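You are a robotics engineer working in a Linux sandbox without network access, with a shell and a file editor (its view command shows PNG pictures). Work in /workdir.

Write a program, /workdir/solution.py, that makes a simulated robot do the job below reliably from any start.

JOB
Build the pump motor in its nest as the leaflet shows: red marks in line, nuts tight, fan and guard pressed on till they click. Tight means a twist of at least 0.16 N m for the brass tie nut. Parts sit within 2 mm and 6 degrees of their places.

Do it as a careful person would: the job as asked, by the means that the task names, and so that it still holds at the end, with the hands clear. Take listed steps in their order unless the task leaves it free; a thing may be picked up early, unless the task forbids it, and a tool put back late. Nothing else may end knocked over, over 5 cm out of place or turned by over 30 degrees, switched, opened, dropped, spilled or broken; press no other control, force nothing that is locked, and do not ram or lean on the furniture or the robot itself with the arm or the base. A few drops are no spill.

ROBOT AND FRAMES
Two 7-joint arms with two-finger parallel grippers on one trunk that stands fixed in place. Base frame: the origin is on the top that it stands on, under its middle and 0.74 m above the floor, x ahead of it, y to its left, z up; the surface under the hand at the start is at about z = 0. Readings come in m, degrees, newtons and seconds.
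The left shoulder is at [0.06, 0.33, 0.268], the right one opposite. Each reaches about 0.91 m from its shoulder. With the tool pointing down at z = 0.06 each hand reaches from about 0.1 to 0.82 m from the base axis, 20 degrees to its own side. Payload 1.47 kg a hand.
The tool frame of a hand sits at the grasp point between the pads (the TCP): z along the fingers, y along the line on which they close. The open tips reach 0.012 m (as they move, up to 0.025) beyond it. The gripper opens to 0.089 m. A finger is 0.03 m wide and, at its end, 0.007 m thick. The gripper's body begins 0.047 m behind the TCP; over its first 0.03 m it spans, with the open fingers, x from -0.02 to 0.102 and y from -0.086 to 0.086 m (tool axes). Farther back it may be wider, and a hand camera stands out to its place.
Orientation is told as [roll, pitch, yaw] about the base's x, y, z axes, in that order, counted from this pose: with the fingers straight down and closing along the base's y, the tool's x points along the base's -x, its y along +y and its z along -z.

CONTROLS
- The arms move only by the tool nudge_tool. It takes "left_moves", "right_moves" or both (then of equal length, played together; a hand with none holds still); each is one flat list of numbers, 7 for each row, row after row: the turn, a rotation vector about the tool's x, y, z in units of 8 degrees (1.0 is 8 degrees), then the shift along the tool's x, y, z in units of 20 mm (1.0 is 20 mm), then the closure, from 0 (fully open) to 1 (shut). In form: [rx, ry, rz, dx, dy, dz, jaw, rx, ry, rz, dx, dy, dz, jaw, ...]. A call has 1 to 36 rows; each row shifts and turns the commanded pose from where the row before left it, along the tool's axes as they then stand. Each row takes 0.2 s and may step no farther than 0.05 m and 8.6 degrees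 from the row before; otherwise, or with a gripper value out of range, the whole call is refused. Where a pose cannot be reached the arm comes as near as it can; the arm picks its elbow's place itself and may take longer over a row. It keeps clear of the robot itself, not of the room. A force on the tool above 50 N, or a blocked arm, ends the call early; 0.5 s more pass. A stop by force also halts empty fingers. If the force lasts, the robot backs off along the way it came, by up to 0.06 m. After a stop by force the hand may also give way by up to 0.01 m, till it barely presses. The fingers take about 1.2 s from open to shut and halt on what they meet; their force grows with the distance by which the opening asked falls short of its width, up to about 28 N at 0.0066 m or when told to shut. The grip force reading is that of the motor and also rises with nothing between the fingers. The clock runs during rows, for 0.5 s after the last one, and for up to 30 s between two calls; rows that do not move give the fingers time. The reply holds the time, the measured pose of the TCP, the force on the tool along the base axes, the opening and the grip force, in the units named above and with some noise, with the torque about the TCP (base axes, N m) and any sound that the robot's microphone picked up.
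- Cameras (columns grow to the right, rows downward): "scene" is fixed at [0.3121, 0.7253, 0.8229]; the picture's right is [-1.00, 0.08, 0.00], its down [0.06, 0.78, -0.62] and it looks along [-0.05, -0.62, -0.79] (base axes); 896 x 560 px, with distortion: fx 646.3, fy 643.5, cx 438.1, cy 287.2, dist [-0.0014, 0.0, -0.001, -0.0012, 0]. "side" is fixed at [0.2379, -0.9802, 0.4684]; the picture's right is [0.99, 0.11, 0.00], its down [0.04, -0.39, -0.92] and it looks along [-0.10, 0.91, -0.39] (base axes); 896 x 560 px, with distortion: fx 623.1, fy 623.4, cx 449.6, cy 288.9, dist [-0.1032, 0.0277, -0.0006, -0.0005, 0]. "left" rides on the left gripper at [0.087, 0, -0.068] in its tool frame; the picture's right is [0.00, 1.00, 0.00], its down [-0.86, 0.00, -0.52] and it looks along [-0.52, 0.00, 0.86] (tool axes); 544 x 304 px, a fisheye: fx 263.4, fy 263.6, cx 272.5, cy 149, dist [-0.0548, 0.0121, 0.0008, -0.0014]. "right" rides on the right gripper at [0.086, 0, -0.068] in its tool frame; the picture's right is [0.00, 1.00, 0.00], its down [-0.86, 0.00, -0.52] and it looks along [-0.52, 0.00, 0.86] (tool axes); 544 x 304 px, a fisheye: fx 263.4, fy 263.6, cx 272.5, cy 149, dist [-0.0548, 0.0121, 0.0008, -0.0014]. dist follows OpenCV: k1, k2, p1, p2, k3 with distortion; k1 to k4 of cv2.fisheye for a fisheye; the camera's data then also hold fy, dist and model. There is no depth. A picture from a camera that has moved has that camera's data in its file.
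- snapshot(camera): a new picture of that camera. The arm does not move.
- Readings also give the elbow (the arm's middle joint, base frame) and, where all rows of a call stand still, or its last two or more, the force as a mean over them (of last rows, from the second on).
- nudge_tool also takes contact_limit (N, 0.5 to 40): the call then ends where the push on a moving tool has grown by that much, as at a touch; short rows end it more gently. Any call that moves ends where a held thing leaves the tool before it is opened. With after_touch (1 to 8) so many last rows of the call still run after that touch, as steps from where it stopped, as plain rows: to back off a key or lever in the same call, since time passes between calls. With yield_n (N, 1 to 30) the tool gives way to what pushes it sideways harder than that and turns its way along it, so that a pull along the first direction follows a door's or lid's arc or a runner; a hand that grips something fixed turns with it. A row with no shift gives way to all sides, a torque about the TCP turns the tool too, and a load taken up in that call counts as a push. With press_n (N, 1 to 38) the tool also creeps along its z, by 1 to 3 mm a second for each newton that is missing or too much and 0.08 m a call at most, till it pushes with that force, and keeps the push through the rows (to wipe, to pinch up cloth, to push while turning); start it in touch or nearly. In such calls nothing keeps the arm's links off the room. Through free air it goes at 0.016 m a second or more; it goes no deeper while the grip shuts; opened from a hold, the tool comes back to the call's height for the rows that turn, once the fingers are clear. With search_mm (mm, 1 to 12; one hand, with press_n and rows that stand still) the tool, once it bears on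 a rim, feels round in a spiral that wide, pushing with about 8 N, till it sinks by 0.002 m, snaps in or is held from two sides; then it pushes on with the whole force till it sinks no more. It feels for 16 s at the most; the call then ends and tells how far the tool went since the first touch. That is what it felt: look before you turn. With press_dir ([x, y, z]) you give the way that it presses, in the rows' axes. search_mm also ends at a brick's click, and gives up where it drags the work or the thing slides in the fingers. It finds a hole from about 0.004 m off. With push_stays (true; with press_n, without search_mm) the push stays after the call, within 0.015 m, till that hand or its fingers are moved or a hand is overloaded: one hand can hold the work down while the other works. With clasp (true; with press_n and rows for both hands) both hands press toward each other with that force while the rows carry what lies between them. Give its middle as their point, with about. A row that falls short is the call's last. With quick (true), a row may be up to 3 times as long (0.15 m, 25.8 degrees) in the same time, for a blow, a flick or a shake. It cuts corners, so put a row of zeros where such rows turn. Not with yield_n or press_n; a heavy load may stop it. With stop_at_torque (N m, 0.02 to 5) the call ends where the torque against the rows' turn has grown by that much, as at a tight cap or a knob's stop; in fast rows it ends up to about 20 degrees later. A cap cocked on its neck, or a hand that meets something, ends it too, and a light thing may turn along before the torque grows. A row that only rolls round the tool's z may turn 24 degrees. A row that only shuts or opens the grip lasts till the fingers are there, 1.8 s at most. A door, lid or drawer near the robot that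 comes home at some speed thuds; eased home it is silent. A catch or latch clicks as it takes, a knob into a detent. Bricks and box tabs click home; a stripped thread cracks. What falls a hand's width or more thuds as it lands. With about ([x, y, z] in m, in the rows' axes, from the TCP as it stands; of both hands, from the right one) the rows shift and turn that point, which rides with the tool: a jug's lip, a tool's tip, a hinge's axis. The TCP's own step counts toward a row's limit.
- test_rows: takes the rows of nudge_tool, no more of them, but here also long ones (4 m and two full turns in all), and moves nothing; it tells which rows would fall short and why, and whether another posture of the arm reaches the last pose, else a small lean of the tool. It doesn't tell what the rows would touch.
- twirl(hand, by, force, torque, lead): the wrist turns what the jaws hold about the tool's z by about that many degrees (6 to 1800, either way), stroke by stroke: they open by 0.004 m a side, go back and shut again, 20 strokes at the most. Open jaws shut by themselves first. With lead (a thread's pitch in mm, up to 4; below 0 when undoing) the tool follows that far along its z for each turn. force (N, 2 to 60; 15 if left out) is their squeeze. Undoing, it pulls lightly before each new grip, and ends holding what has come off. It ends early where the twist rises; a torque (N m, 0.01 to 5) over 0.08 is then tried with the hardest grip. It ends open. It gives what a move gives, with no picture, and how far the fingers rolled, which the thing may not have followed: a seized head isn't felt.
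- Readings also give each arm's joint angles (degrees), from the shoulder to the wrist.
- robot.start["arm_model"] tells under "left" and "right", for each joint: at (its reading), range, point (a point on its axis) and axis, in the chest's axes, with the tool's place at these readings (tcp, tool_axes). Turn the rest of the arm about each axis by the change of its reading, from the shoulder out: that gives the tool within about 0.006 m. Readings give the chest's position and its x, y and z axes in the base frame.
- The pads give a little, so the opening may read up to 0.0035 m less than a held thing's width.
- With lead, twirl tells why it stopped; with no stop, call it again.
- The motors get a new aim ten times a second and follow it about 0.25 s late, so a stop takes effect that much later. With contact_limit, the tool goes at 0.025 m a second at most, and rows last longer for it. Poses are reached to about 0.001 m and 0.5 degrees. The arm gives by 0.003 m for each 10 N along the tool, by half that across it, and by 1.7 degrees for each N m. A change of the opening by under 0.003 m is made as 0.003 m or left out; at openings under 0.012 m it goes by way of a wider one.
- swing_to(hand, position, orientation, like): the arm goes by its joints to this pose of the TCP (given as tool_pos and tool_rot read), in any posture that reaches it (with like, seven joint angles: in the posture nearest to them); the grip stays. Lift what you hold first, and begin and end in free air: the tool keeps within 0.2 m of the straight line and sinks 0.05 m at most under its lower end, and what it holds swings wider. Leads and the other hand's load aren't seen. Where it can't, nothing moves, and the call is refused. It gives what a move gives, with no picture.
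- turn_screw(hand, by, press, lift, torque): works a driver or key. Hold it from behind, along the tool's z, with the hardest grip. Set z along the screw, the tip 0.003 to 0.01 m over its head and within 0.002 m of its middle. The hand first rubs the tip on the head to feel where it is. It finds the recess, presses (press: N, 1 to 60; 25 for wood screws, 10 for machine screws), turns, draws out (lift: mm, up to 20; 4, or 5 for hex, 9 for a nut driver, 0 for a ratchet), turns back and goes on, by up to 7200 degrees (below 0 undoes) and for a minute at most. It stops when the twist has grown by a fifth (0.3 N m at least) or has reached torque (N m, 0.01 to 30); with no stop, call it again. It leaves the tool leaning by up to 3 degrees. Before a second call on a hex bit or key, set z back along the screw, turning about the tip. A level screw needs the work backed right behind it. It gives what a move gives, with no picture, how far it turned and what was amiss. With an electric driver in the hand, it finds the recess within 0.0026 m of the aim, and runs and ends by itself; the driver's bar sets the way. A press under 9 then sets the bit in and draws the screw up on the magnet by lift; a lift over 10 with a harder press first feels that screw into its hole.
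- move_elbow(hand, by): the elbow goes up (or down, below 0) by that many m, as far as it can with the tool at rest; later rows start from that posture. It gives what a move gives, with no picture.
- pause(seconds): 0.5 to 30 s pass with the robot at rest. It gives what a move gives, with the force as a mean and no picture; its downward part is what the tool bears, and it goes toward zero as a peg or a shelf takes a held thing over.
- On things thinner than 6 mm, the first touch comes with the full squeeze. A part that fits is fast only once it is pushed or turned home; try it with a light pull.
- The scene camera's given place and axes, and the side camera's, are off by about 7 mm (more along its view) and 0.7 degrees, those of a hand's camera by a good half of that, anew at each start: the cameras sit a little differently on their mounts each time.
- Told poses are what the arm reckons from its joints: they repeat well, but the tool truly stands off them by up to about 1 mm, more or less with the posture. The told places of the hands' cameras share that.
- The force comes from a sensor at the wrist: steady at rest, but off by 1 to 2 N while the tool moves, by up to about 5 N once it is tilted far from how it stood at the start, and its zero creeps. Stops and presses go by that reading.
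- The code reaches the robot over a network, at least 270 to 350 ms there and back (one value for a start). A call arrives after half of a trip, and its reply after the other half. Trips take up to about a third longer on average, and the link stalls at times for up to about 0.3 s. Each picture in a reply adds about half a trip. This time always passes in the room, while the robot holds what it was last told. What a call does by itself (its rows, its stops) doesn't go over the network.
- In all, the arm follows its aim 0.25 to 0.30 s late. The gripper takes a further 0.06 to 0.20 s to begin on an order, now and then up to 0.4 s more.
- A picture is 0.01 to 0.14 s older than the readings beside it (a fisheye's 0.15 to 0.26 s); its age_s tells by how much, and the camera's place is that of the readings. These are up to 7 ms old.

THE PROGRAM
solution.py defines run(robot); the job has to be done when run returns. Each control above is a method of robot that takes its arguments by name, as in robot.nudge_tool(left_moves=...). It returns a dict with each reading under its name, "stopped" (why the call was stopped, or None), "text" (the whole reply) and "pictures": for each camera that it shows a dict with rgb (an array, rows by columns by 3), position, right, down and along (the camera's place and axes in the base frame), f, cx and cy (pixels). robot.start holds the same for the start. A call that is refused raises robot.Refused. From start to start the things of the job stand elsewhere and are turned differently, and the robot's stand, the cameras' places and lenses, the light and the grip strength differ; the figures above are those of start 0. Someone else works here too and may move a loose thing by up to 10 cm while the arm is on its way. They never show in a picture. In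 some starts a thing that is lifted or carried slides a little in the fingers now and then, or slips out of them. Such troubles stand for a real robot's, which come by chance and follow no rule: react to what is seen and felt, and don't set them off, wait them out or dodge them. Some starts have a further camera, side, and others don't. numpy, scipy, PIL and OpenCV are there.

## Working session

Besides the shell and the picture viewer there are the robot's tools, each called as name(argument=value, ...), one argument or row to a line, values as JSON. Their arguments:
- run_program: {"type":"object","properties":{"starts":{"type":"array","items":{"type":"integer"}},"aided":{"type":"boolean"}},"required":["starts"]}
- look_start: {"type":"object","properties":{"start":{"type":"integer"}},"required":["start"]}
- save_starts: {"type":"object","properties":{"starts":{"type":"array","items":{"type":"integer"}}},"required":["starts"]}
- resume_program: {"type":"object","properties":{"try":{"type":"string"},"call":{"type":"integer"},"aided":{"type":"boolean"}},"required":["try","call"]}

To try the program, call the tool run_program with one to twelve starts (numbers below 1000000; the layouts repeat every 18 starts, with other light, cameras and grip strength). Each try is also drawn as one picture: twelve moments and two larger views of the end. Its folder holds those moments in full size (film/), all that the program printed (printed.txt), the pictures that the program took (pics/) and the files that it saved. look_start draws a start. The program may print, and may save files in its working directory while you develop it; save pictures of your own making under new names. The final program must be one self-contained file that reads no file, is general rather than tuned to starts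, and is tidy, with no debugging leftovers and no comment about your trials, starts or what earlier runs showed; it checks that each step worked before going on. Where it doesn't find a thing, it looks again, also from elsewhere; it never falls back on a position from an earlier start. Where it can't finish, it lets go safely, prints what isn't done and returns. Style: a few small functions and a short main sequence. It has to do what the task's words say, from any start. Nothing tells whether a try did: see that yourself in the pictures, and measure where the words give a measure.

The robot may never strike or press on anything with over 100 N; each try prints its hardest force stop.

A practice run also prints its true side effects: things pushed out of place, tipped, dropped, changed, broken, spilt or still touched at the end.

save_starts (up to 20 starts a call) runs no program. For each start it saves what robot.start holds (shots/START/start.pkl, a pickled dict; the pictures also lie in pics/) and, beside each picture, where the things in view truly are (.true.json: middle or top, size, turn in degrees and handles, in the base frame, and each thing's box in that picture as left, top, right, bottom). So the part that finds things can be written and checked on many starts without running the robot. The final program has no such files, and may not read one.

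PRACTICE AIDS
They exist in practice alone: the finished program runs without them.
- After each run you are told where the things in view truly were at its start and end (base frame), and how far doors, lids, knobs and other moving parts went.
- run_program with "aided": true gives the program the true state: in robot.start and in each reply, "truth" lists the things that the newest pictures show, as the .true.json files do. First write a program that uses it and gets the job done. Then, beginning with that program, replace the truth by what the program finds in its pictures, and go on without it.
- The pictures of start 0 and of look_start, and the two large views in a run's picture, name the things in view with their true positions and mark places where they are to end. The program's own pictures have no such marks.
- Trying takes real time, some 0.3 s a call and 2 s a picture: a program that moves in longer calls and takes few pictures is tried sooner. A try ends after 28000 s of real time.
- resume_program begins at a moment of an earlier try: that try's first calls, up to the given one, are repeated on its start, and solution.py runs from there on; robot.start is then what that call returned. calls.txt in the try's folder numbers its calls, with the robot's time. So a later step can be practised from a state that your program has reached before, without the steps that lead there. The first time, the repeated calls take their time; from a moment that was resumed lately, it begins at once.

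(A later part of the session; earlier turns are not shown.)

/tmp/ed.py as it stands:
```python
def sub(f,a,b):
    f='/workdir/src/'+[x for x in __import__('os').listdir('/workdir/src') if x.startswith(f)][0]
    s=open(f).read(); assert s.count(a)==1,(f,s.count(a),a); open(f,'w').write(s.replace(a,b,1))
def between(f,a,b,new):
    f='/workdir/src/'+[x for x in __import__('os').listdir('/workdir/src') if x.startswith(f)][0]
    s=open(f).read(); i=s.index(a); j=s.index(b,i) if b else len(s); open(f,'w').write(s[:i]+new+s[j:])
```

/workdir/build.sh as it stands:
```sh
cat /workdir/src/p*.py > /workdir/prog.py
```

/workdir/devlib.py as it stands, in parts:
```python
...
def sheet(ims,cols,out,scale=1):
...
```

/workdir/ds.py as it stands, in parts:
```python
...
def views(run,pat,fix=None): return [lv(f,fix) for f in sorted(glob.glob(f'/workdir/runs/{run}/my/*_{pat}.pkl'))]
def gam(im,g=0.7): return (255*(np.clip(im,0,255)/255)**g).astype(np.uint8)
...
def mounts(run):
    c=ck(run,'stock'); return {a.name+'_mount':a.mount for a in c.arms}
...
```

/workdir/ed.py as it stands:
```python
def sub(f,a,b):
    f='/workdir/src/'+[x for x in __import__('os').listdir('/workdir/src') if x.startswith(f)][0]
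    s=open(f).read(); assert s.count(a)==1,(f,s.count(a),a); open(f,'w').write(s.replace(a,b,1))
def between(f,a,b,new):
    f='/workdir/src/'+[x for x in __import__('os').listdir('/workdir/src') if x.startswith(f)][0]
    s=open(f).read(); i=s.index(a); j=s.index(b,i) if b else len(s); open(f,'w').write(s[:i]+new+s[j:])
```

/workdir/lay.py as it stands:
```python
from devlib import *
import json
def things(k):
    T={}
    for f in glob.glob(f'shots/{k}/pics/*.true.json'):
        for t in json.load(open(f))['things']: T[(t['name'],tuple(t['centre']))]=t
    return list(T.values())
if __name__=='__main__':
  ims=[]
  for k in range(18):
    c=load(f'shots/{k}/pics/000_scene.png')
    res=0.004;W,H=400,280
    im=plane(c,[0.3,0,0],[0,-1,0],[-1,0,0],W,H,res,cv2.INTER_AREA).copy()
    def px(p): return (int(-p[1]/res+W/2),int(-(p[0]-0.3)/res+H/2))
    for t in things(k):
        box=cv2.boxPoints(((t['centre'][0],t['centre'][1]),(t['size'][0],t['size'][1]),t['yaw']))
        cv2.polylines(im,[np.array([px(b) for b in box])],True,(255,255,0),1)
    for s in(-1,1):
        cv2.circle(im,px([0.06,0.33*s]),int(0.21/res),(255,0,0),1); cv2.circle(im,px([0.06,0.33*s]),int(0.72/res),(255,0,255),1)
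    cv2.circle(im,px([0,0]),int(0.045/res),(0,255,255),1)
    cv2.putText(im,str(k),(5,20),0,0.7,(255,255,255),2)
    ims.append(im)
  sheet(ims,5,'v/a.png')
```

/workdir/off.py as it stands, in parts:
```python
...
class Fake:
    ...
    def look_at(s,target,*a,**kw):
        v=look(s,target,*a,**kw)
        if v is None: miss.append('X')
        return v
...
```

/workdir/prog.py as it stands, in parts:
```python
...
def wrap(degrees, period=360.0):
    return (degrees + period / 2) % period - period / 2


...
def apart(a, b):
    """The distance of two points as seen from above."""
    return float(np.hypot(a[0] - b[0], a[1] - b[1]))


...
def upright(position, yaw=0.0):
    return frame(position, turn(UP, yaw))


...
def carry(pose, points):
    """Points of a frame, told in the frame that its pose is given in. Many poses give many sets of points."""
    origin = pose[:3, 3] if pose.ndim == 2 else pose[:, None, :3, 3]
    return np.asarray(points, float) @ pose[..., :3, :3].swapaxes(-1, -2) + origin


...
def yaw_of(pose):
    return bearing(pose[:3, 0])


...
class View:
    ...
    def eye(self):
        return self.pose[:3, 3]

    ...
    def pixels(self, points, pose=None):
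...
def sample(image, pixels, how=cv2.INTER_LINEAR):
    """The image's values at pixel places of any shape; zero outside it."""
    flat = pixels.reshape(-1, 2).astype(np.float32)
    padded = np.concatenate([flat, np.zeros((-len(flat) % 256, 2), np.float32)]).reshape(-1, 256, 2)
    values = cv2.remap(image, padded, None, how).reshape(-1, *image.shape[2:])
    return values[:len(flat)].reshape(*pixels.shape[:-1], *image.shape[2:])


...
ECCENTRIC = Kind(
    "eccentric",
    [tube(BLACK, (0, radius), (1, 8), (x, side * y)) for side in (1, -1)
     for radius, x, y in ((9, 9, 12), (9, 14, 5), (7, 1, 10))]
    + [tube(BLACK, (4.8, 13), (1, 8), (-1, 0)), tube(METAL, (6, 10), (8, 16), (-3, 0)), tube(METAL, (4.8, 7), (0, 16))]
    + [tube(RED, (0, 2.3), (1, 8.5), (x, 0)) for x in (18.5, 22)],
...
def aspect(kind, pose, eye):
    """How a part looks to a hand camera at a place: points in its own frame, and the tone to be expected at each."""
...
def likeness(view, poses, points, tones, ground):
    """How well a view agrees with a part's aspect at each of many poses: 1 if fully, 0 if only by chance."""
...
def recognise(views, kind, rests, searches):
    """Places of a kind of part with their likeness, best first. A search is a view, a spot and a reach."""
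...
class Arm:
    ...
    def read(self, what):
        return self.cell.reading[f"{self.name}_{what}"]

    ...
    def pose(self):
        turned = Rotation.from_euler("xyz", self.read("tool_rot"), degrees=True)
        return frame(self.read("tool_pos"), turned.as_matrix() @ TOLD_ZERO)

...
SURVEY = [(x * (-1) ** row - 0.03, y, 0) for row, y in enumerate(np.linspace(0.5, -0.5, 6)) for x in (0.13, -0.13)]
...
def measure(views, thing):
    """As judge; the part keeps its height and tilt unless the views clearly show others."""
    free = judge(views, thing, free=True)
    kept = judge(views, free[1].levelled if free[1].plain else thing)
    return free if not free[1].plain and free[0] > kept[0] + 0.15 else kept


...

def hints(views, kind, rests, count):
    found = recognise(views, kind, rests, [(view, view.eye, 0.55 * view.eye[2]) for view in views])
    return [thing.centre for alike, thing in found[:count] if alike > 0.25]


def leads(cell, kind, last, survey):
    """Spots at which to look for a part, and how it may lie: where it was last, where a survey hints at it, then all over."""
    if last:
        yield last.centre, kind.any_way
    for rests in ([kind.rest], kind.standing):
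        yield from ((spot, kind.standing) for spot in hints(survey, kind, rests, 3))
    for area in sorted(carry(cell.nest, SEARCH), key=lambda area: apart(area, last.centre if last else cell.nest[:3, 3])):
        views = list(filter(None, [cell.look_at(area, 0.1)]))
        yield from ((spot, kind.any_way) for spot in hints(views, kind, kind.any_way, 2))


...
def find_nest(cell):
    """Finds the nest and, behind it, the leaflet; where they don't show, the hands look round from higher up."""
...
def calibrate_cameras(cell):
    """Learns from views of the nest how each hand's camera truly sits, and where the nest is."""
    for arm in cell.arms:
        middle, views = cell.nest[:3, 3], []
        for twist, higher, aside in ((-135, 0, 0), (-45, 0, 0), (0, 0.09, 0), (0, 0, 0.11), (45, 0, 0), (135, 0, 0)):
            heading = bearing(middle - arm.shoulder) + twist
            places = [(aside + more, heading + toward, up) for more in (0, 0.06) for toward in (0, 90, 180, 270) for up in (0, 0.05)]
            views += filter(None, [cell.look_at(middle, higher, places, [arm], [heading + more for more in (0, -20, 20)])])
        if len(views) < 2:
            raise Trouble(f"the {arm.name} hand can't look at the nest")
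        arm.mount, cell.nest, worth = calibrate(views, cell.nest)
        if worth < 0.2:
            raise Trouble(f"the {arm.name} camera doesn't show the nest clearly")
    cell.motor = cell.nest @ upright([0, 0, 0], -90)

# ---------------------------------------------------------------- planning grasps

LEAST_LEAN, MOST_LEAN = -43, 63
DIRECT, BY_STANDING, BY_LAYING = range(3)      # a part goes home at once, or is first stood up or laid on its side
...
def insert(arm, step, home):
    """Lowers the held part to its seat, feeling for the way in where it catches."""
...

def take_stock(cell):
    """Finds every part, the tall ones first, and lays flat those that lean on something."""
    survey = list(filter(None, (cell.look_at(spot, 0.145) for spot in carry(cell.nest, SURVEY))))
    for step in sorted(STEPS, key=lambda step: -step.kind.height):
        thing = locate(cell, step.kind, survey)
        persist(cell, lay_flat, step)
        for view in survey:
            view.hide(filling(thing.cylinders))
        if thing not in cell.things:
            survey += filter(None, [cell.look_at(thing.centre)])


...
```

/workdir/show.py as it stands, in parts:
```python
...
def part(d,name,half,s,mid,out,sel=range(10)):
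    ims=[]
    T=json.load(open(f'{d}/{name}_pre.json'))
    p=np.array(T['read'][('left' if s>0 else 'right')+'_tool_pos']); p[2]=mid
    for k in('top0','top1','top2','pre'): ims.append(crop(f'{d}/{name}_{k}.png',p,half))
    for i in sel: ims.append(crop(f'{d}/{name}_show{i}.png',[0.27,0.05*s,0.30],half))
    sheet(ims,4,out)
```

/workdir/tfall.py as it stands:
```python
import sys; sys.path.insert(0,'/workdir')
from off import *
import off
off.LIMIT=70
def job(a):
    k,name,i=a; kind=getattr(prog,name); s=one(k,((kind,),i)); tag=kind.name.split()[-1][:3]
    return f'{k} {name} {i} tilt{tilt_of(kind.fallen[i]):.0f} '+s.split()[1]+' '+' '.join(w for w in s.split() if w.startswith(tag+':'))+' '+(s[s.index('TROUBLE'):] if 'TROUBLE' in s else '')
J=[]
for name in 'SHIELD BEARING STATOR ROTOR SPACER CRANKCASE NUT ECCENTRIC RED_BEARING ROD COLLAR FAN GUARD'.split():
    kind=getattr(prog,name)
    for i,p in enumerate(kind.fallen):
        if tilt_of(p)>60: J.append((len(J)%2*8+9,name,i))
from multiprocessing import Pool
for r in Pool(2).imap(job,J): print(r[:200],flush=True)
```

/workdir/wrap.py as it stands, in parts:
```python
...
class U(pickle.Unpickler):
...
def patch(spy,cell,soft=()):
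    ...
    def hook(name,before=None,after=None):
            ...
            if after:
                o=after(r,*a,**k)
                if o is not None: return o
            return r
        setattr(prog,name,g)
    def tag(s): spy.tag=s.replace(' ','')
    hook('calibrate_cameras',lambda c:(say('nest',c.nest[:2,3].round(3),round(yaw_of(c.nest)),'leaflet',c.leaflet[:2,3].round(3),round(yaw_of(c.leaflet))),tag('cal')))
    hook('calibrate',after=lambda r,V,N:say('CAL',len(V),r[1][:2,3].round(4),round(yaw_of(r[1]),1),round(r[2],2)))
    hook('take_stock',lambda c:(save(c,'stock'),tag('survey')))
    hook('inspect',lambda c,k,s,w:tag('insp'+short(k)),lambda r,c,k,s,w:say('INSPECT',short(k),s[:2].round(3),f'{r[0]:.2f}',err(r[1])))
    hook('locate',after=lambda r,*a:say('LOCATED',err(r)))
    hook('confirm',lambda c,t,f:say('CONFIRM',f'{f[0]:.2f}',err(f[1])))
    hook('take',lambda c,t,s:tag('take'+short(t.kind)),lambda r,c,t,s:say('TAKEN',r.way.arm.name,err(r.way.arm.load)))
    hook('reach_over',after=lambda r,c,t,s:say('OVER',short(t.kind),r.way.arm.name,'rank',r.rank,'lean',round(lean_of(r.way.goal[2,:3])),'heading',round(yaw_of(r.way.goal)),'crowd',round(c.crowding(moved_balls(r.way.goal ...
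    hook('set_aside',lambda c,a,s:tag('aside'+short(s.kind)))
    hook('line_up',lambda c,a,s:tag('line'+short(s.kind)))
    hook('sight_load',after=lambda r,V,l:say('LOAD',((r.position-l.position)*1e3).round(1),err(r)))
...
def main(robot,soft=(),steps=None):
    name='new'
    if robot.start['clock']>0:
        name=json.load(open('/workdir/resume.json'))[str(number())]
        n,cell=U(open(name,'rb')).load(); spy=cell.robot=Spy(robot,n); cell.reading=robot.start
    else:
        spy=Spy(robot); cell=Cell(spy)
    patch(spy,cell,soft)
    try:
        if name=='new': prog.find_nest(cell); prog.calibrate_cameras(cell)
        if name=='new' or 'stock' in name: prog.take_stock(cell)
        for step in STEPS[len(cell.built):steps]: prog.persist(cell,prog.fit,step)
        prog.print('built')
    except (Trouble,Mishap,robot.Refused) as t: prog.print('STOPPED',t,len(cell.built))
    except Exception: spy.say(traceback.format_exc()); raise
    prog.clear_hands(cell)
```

```bash
cd /workdir; cat > /tmp/a.py <<'E'
import sys; sys.path.insert(0,'/workdir')
from ds import *
import devlib
ims=[]
def show(v,t):
    pts,tones,ground=aspect(t.kind,t.pose,v.eye); px=v.pixels(carry(t.pose,pts))
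    seen=np.where(ground[:,None],sample(v.cleared,px),sample(v.tones,px)); d=1-np.exp(-np.sum((seen-tones)**2,1))
    c=v.pixels(t.centre); r=0.035*v.picture['f']/norm(v.eye-t.centre); k=300/(2*r)
    M=np.array([[k,0,150-k*c[0]],[0,k,150-k*c[1]]]); im=gam(cv2.warpAffine(v.rgb,M,(300,300),flags=cv2.INTER_CUBIC))
    for p,e,g in zip(px,d,ground): cv2.circle(im,np.round(M@[*p,1]).astype(int),1 if g else 2,(int(255*e),int(255*(1-e)),0),-1)
    print(round(float(likeness(v,t.pose[None],pts,tones,ground)[0]),2),'ground',d[ground].mean().round(2),'part',d[~ground].mean().round(2))
    return im
run='016_start4'; c=[0.189,0.026,0.015]
C=views(run,'cal',mounts(run)); S=views(run,'survey',mounts(run)); S.sort(key=lambda v:apart(v.eye,c))
V=[C[5],C[8],C[2]]
f=recognise(V,ECCENTRIC,ECCENTRIC.standing,[(C[5],np.array(c),0.02)])
s,t=measure(V,f[0][1]); print([round(float(a),2) for a,_ in f],s,t.aslant,t.centre,yaw_of(t.pose))
for v in V+S[:3]: ims.append(show(v,t))
devlib.sheet(ims,3,'v/a.png')
E
python /tmp/a.py
```

```text
[0.54, 0.53, 0.48, 0.48, 0.45, 0.42, 0.35, 0.25, 0.21, 0.21, 0.17, 0.14] 1.342797607007743 26.50515352840317 [0.1915 0.0287 0.016 ] -119.43284211406134
0.59 ground 0.14 part 0.19
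0.6 ground 0.11 part 0.25
0.67 ground 0.13 part 0.1
0.29 ground 0.37 part 0.15
0.17 ground 0.41 part 0.28
0.29 ground 0.23 part 0.46
```

View /workdir/v/a.png

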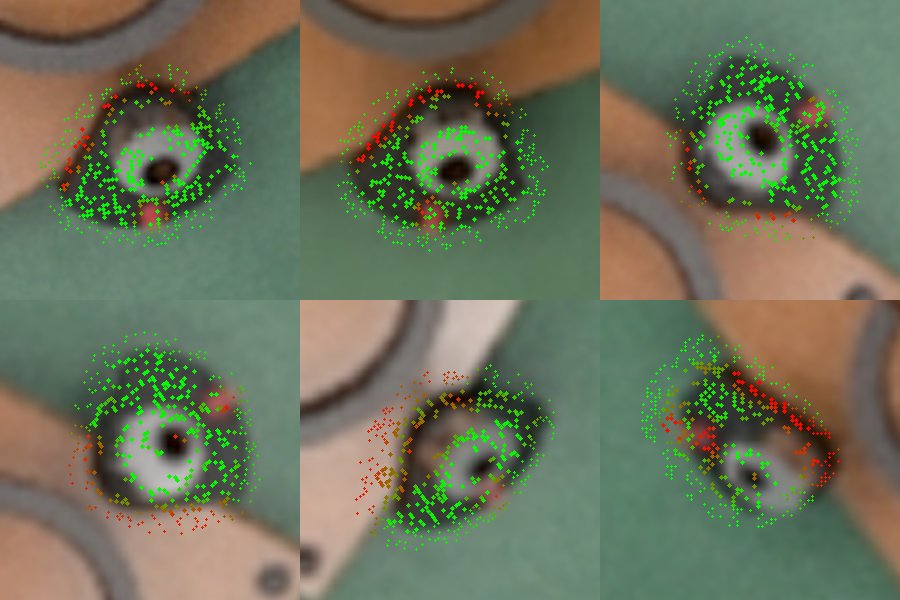

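```bash
cd /workdir; ls runs | grep -E "^01[123]"; for r in runs/012_*; do echo $r; grep -h "twirl" $r/log.txt | cut -c1-520 | head -8; done
```

```text
011_start17
011_start9
012_start1
012_start17
012_start6
runs/012_start1
runs/012_start17
333 582.4 twirl l by=1800 force=15 torque=0.22 lead=1.0 p[298.9 -59.4 113.7] r[0.9 0.1 -39.0] F[0.65 0.52 -0.27] g32.1  fingers rolled: 1060.0 | strokes: 7
336 644.6 twirl l by=1800 force=15 torque=0.22 lead=1.0 p[299.7 -58.6 110.2] r[0.2 -0.2 -39.1] F[0.62 0.5 -0.1] g32.1  fingers rolled: 900.0 | strokes: 6
369 750.8 twirl l by=1800 force=15 torque=0.22 lead=1.0 p[211.3 -59.6 108.5] r[0.6 0.0 -39.0] F[0.86 0.5 0.05] g32.1  fingers rolled: 1060.0 | strokes: 7
372 813.9 twirl l by=1800 force=15 torque=0.22 lead=1.0 p[211.0 -58.7 107.2] r[0.0 -0.2 -39.7] F[0.76 0.28 -0.22] g31.6  fingers rolled: 900.0 | strokes: 6
runs/012_start6
293 492.7 twirl r by=1800 force=15 torque=0.22 lead=1.0 p[298.2 -109.2 110.9] r[0.0 0.3 23.8] F[-0.09 -0.94 -0.56] g31.6  fingers rolled: 1100.0 | strokes: 7
296 554.2 twirl r by=1800 force=15 torque=0.22 lead=1.0 p[297.8 -110.1 108.7] r[0.5 0.4 23.1] F[0.56 -1.19 -0.81] g31.6  fingers rolled: 900.0 | strokes: 6
330 629.3 twirl r by=1800 force=15 torque=0.22 lead=1.0 p[212.1 -108.2 111.3] r[-0.1 -0.2 -160.1] F[0.19 -1.26 -0.82] g12.8  fingers rolled: 194.0 | strokes: 4 | stopped: it turns too hard, or the strokes slip, at about 0.05 N m
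333 650.1 twirl r by=1800 force=15 torque=0.22 lead=1.0 p[211.8 -109.3 111.4] r[-0.4 -0.2 -150.5] F[0.85 -0.2 1.39] g0.0  fingers rolled: 170.0 | strokes: 2 | stopped: the grip shut on nothing
```

```bash
cd /workdir; grep -n -A9 -B9 "^333 " runs/012_start17/log.txt | cut -c1-260; echo; sed -n '/^322 /,/^335 /p' runs/012_start6/log.txt | cut -c1-260; sed -n '/^37[2-9] /p;/^4[0-9][0-9] /p;/^5[0-9][0-9] /p' runs/012_start17/log.txt | grep -i "snap\b\|heard\|stopped" | grep -v "snap left\|snap right" | cut -c1-260; cat runs/012_start17/printed.txt | tail -30 | cut -c1-250
```

```text
454-328 514.4 nudge l  p[298.6 -59.1 122.7] r[0.2 0.1 121.1] F[0.5 0.2 -0.6] g20.9  
455-329 515.9 nudge l  p[298.3 -60.6 120.7] r[-0.1 -0.2 121.1] F[0.4 0.21 -0.8] g20.9  
456-   foot [ 0.8  -0.6  11.98] [ 0.02  0.36 -0.07] M [-0.05, 0.06, 0.0]
457-330 518.2 nudge l contact=4 p[299.0 -59.6 116.4] r[-0.1 -0.3 121.1] F[0.2 0.9 0.2] g20.9  stopped in row 7 (left hand): the force on the tool changed by as much as was asked; the commanded pose now lies on the row's line, as far along as the tool got
458-   foot [-0.23  0.09  7.68] [-0.03  0.45 -0.07] M [0.01, 0.08, -0.01]
459-331 519.6 nudge l  p[299.0 -59.7 116.5] r[-0.1 -0.3 121.1] F[0.15 0.97 0.02] g20.9  
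460-   foot [-0.13  0.09  7.78] [-0.03  0.45 -0.07] M [0.01, 0.06, -0.01]
461-332 snap left s6in
462-TRUE shie -0.0,-0.9 z10 y-178 t0; bear -0.0,-0.9 z21 y-123 t0; stat -0.0,-0.9 z18 y-30 t0; roto -0.0,-0.9 z17 y32 t0; spac -0.1,-1.9 z56 y32 t0; cran -9.1,-1.8 z51 y2 t0; nut 0.1,45.1 z86 y90 t0
463:333 582.4 twirl l by=1800 force=15 torque=0.22 lead=1.0 p[298.9 -59.4 113.7] r[0.9 0.1 -39.0] F[0.65 0.52 -0.27] g32.1  fingers rolled: 1060.0 | strokes: 7
464-   foot [-0.31  0.59  4.98] [  -0.73    0.87 -160.17] M [-0.06, 0.1, 0.0]
465-334 584.0 nudge l  p[298.9 -59.4 113.7] r[0.9 0.1 -39.0] F[0.71 0.48 -0.25] g20.9  
466-335 snap left s6in
467-TRUE shie 1.0,0.1 z10 y-179 t0; bear 1.0,1.1 z21 y-126 t0; stat 1.0,1.1 z18 y-32 t0; roto 1.0,0.1 z17 y28 t0; spac 1.0,0.1 z56 y28 t0; cran -8.0,0.2 z51 y1 t0; nut 0.1,44.1 z81 y110 t0
468-336 644.6 twirl l by=1800 force=15 torque=0.22 lead=1.0 p[299.7 -58.6 110.2] r[0.2 -0.2 -39.1] F[0.62 0.5 -0.1] g32.1  fingers rolled: 900.0 | strokes: 6
469-   foot [-0.71  1.28  1.48] [   0.24    0.38 -160.27] M [-0.07, 0.09, -0.01]
470-337 646.2 nudge l  p[299.7 -58.6 110.2] r[0.2 -0.2 -39.1] F[0.62 0.46 -0.05] g20.9  
471-338 snap left s6in
472-TRUE shie -0.0,1.1 z10 y-179 t0; bear -0.0,1.1 z21 y-126 t0; stat -0.0,1.1 z18 y-32 t0; roto 1.0,1.1 z17 y28 t0; spac -0.0,1.1 z56 y29 t0; cran -9.0,1.2 z51 y1 t0; nut -0.9,45.1 z79 y-67 t0

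322 595.4 nudge r  p[211.4 -109.1 173.0] r[0.0 -0.1 -135.6] F[0.4 -1.1 -0.9] g0.0  
323 596.5 nudge r  p[211.5 -109.0 173.2] r[0.0 0.0 -135.6] F[-0.03 -1.08 -1.0] g0.0  
324 snap right s7hov
inhand [ 0. -0. -0.] [0. 0. 0.] 0.0
motor [-0.5  -0.34  0.06] [ 0.    0.   -0.56] in tool [ 0.11 -0.6  -0.06] 0.55
TRUE shie -1.0,-0.9 z10 y-179 t0; bear -1.0,-0.9 z21 y176 t0; stat -1.0,0.1 z18 y-143 t0; roto -1.0,-0.9 z17 y-60 t0; spac -1.0,0.1 z56 y118 t0; cran -10.0,-0.0 z51 y1 t0; nut -0.5,43.1 z78 y-142 t0
325 598.9 nudge r  p[210.5 -109.2 122.8] r[0.0 -0.1 -135.6] F[0.0 -1.4 -0.4] g0.0  
326 600.3 nudge r  p[211.7 -108.8 120.1] r[0.0 0.0 -136.1] F[0.15 -1.03 -0.67] g0.0  
   foot [-0.01  0.39 11.77] [ 0.07 -0.35 -0.32] M [0.14, 0.01, -0.01]
327 603.3 nudge r contact=4 p[211.9 -107.9 111.3] r[0.0 -0.1 -136.1] F[0.0 -1.5 0.3] g0.0  stopped in row 11 (right hand): the force on the tool changed by as much as was asked; the commanded pose now lies on the row's line, as far along as the tool got
   foot [-0.88  0.54  2.97] [-0.   -0.43 -0.32] M [0.19, 0.03, -0.01]
328 604.7 nudge r  p[212.0 -107.8 111.3] r[0.0 0.0 -136.1] F[-0.07 -1.26 -0.11] g0.0  
   foot [-1.02  0.67  2.97] [ 0.07 -0.35 -0.32] M [0.15, -0.02, -0.01]
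329 snap right s7in
TRUE shie -1.0,-0.9 z10 y-179 t0; bear -1.0,-0.9 z21 y176 t0; stat -1.0,0.1 z18 y-143 t0; roto -1.0,-0.9 z17 y-60 t0; spac -1.0,0.1 z56 y118 t0; cran -10.0,-0.0 z51 y1 t0; nut -0.5,43.1 z78 y-142 t0
330 629.3 twirl r by=1800 force=15 torque=0.22 lead=1.0 p[212.1 -108.2 111.3] r[-0.1 -0.2 -160.1] F[0.19 -1.26 -0.82] g12.8  fingers rolled: 194.0 | strokes: 4 | stopped: it turns too hard, or the strokes slip, at about 0.05 N m
   foot [-0.82  0.54  2.97] [ -0.23  -0.39 -24.31] M [0.21, 0.03, -0.01]
331 630.7 nudge r  p[212.1 -108.2 111.3] r[-0.1 -0.2 -160.1] F[0.28 -1.36 -0.51] g0.0  
332 snap right s7in
TRUE shie -1.0,-0.9 z10 y180 t0; bear -1.0,-0.9 z21 y175 t0; stat -1.0,-0.9 z18 y-144 t0; roto -1.0,-0.9 z17 y-60 t0; spac -1.0,-0.9 z56 y118 t0; cran -10.0,-0.0 z51 y1 t0; nut -0.5,43.1 z78 y-142 t0
333 650.1 twirl r by=1800 force=15 torque=0.22 lead=1.0 p[211.8 -109.3 111.4] r[-0.4 -0.2 -150.5] F[0.85 -0.2 1.39] g0.0  fingers rolled: 170.0 | strokes: 2 | stopped: the grip shut on nothing
   foot [0.25 0.22 3.07] [ -0.38  -0.17 -14.72] M [0.18, 0.03, -0.01]
334 651.1 nudge r  p[212.1 -109.0 111.4] r[-0.4 -0.1 -150.5] F[0.08 -1.22 -0.66] g0.0  
335 snap right s7in
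403 868.6 nudge r contact=3 p[282.9 57.4 28.3] r[0.3 -10.3 -120.2] F[0.0 -0.3 0.0] g25.6  stopped in row 9 (right hand): the force on the tool changed by as much as was asked; the commanded pose now lies on the row's line, as far along as the tool got
433 917.4 nudge r contact=4 p[255.2 -59.1 105.0] r[0.1 0.0 -119.9] F[-0.4 -0.5 -0.6] g25.6  stopped in row 29 (right hand): the force on the tool changed by as much as was asked; the commanded pose now lies on the row's line, as far along as the tool got
471 973.4 nudge r contact=3 p[255.6 54.9 36.2] r[-0.3 -9.8 -116.6] F[-0.1 -0.3 0.1] g19.2  stopped in row 10 (right hand): the force on the tool changed by as much as was asked; the commanded pose now lies on the row's line, as far along as the tool got
498 1020.5 nudge r contact=4 p[255.4 -55.8 115.0] r[-0.1 0.0 14.5] F[-0.4 -0.2 0.0] g19.2  stopped in row 30 (right hand): the force on the tool changed by as much as was asked; the commanded pose now lies on the row's line, as far along as the tool got
529 1069.4 nudge r contact=4 p[255.8 -55.5 115.9] r[-0.2 -0.1 -120.0] F[0.32 -1.88 4.34] g31.6  stopped in row 16 (right hand): the force on the tool changed by as much as was asked; the commanded pose now lies on the row's line, as far along as the tool got
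567 1123.5 nudge r contact=3 p[221.6 112.2 31.6] r[-0.4 -0.3 -110.1] F[-0.1 -0.1 0.2] g38.8  stopped in row 10 (right hand): the force on the tool changed by as much as was asked; the commanded pose now lies on the row's line, as far along as the tool got
592 1158.0 nudge r contact=4 p[256.0 -57.0 114.7] r[0.2 0.1 -90.3] F[-0.5 0.0 0.4] g39.2  stopped in row 16 (right hand): the force on the tool changed by as much as was asked; the commanded pose now lies on the row's line, as far along as the tool got
done 1324.1
```

```bash
cd /workdir; cat > /tmp/e.py <<'E'
from ed import *
sub('p6','''    """Learns from views of the nest how each hand's camera truly sits, and where the nest is."""''','''    """Learns from views of the nest how each hand's camera truly sits, and where the nest is. Returns some of the views."""''')
sub('p6','''    cell.motor = cell.nest @ upright([0, 0, 0], -90)
''','''    cell.motor = cell.nest @ upright([0, 0, 0], -90)
    for view in views:
        view.pose = view.tool @ view.arm.mount
    return views[:2] + views[4:5]
''')
sub('p8','def take_stock(cell):','def take_stock(cell, survey):')
sub('p8','    survey = list(filter(None, (cell.look_at(spot, 0.145) for spot in carry(cell.nest, SURVEY))))','    survey += filter(None, (cell.look_at(spot, 0.145) for spot in carry(cell.nest, SURVEY)))')
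sub('p8','''        calibrate_cameras(cell)
        take_stock(cell)''','''        take_stock(cell, calibrate_cameras(cell))''')
between('p6','def hints(','def leads','''def hints(views, kind, rests, count):
    """So many spots, well apart, at which the views hint at a part."""
    spots = []
    for alike, thing in recognise(views, kind, rests, [(view, view.eye, 0.55 * view.eye[2]) for view in views]):
        spots += [thing.centre] * bool(alike > 0.2 and all(apart(thing.centre, spot) > 0.04 for spot in spots))
    return spots[:count]


''')
E
python /tmp/e.py; sh build.sh
python - <<'E'
s=open('/workdir/wrap.py').read()
s=s.replace("hook('take_stock',lambda c:","hook('take_stock',lambda c,v:")
s=s.replace("""        if name=='new': prog.find_nest(cell); prog.calibrate_cameras(cell)
        if name=='new' or 'stock' in name: prog.take_stock(cell)""","""        if name=='new': prog.find_nest(cell); prog.take_stock(cell,prog.calibrate_cameras(cell))""")
open('/workdir/wrap.py','w').write(s)
E
cat solution.py; cat off.py | sed -n 1,200p
```

```text
import sys; sys.path.insert(0,'/workdir')
import wrap
def run(robot): wrap.main(robot,soft=('seated',))
"""offline flow test: kinematic robot, perception replaced by truth"""
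import sys,time,collections; sys.path.insert(0,'/workdir')
import prog
from ds import *
NESTS=pickle.load(open('/workdir/nests.pkl','rb'))
class Fake:
    class Refused(Exception): pass
    def __init__(s,k):
        s.start=pickle.load(open(f'/workdir/shots/{k}/start.pkl','rb')); s.r=dict(s.start); s.r['text']=''; s.r['stopped']=None; s.n=collections.Counter(); s.width=0; s.bad=[]
    def put(s,hand,pose,joints):
        s.r=dict(s.r); s.r[hand+'_tool_pos']=pose[:3,3].copy(); s.r[hand+'_tool_rot']=Rotation.from_matrix(pose[:3,:3]@TOLD_ZERO).as_euler('xyz',degrees=True); s.r[hand+'_joint angles']=joints
    def swing_to(s,hand,position,orientation,like):
        s.n['swing']+=1
        s.put(hand,frame(position,Rotation.from_euler('xyz',orientation,degrees=True).as_matrix()@TOLD_ZERO),like); return s.r
    def nudge_tool(s,left_moves=None,right_moves=None,**kw):
        s.n['nudge']+=1; arm=s.cell.arms[left_moves is None]; rows=np.reshape(left_moves or right_moves,(-1,7)); P=arm.pose
        assert len(rows)<=36
        for r in rows:
            assert norm(r[3:6])*0.02<=0.05 and norm(r[:3])*8<=8.6
            P=P@frame(r[3:6]*0.02,turn(r[:3],8))
        if kw.get('contact_limit',0)>20: P=arm.pose
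        j=arm.solve(P,arm.joints.astype(float))
        if j is None or (j<arm.limits[:,0]).any() or (j>arm.limits[:,1]).any(): s.bad.append(('ik',P[:3,3].round(3))); j=arm.joints
        s.put(arm.name,P,j); s.r[arm.name+'_finger_gap']=s.width if rows[-1,6]==1 else 0.089*(1-rows[-1,6]); s.r['text']='snap'; return s.r
    def test_rows(s,**kw):
        assert len(list(kw.values())[0])<=252
        return dict(text='')
    def twirl(s,**kw): return dict(s.r,stopped='tight')
def true6(t):
    P=true_pose(t)
    if t['tilt']>3 and NAMES[t['name']] is ECCENTRIC:
        th=Thing(ECCENTRIC,upright(P[:3,3]*[1,1,0],t['yaw'])@frame([0,0,0],turn(direction(TILTDIR),t['tilt']))); return shifted(th.pose,-th.balls[:,2].min()*UP)
    return P
TILTDIR=0; LIMIT=40
def stub():
    prog.Arm.look=lambda s:SimpleNamespace(arm=s,tool=s.pose)
    prog.Cell.screen=lambda s,v,t=None:v
    prog.judge=prog.measure=lambda v,t:(1,t)
    prog.fit_part=lambda v,t,*a:(1,t)
    prog.sight_load=lambda v,l:(l,False)
    prog.sight_motor=lambda c,v,h=None:(1,c.motor)
    prog.seated=lambda *a:True
    prog.calibrate=lambda V,N:(V[0].arm.mount,N,1)
def settle(t):
    if t.aslant<30: return t.levelled
    z=t.pose[:3,2]
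    if t.aslant>150: R=turn(np.cross(z,-UP)/(norm(np.cross(z,UP))+1e-9),180-tilt_of(t.pose))
    else: a=np.cross(UP,z); R=turn(a/norm(a),90-tilt_of(t.pose))
    th=Thing(t.kind,frame(t.position,R@t.pose[:3,:3])); return Thing(t.kind,shifted(th.pose,-th.balls[:,2].min()*UP))
def make(k):
    f=Fake(k); cell=Cell(f); f.cell=cell; find_nest(cell); cell.nest=upright(cell.nest[:3,3],round(yaw_of(cell.nest)/45)*45)
    T=[Thing(NAMES[t['name']],true6(t)) for t in things(k) if t['name'] in NAMES and apart(t['centre'],cell.nest[:3,3])<0.75]
    q=carry(inv(cell.nest),CHART); cell.covered[:]=(np.abs(q[...,1])>0.62)|(q[...,0]<-0.33)|(q[...,0]>0.24)|((np.abs(q[...,0])<0.068)&(np.abs(q[...,1])<0.055))
    for x,y,r,a,b in np.concatenate([t.cylinders for t in T]+[cell.obstacles()]):
        if a<0.06: cell.covered[np.hypot(CHART[...,0]-x,CHART[...,1]-y)<r]=1
    return f,cell,T
def one(k,fall=None):
    stub(); t0=time.time(); f,cell,T=make(k); out=[]
    look=Cell.look_at; miss=[]
    def look_at(s,target,*a,**kw):
        v=look(s,target,*a,**kw)
        if v is None: miss.append('X')
        return v
    def locate(cell,kind,survey=()):
        src=cell.lost if any(t.kind is kind for t in cell.lost) else T
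        t=next(t for t in src if t.kind is kind); src.remove(t)
        if src is cell.lost: t=settle(t)
        look_at(cell,t.centre*[1,1,0]); cell.things.append(t); return t
    prog.locate=locate
    ro=prog.reach_over
    def reach_over(cell,thing,step):
        tk=ro(cell,thing,step); f.width=thing.kind.width*MM; P=tk.thing.pose@tk.grasp
        back=apart(tk.way.poses[1][:3,3],P[:3,3]); side=apart(tk.way.gate[:3,3],tk.way.poses[0][:3,3])
        out.append(f"{thing.kind.name.split()[-1][:3]}:{tk.way.arm.name[0]}"+(f'*{tk.rank}/{lean_of(P[2,:3]):.0f}' if tk.rank else '')+(f'b{back*1e3:.0f}' if back>0.002 else '')+(f's{side*1e3:.0f}' if side>0.002 else '')); return tk
    prog.reach_over=reach_over
    cell.look_at=lambda *a,**kw:look_at(cell,*a,**kw)
    import signal,traceback
    def alarm(*a): raise Trouble('TIMEOUT in '+'>'.join(x.name for x in traceback.extract_stack() if 'prog' in x.filename))
    signal.signal(signal.SIGALRM,alarm); signal.alarm(LIMIT)
    try:
        calibrate_cameras(cell); miss.append('|')
        for spot in carry(cell.nest,SURVEY): cell.look_at(spot,0.145)
        miss.append('|')
        if fall:
            dice=np.random.default_rng(k)
            for i,t in enumerate(T):
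                if t.kind in fall[0]: T[i]=Thing(t.kind,upright(t.position*[1,1,0],dice.uniform(0,360))@t.kind.fallen[fall[1]])
        for step in sorted(STEPS,key=lambda s:-s.kind.height): locate(cell,step.kind)
        if not fall: persist(cell,lay_flat,STEPS[9])
        for step in STEPS: persist(cell,fit,step)
        clear_hands(cell)
    except Trouble as e: out.append('TROUBLE '+str(e))
    prog.reach_over=ro; signal.alarm(0)
    return f'{k} {time.time()-t0:.0f}s {dict(f.n)} {"".join(miss)} bad{len(f.bad)} '+' '.join(out)
if __name__=='__main__':
    from multiprocessing import Pool
    for r in Pool(2).imap(one,[int(a) for a in sys.argv[1:]] or range(18)): print(r,flush=True)
```

```bash
cd /workdir; sed -i 's/prog.sight_load=lambda v,l:(l,False)/prog.sight_load=lambda v,l:l/; s/prog.calibrate=lambda V,N:(V\[0\].arm.mount,N,1)/prog.calibrate=lambda V,N:(V[0].arm.mount,N,1)/; s/@t.kind.fallen\[fall\[1\]\]/@t.kind.any_way[1:][fall[1]]/' off.py; sed -i 's/kind.fallen/kind.any_way[1:]/g' tfall.py; OMP_NUM_THREADS=1 python off.py 1 2 | cut -c1-200
```

```text
1 7s {'swing': 132, 'nudge': 263} |X| bad0 shi:l bea:l sta:r*1/0 sta:l rot:l*1/10b9s80 rot:l spa:rs40 cra:l nut:r nut:r bea:r ecc:r bea:r rod:r col:r fan:l gua:l
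2 16s {'swing': 161, 'nudge': 306} || bad0 shi:l*1/-10 shi:rs40 bea:l*1/0 bea:r sta:r rot:l*1/0 rot:l spa:l cra:r*1/-20s40 cra:r nut:r nut:r bea:r*1/10b9s80 bea:r ecc:r bea:r rod:l col:r fan:l gua:l
```

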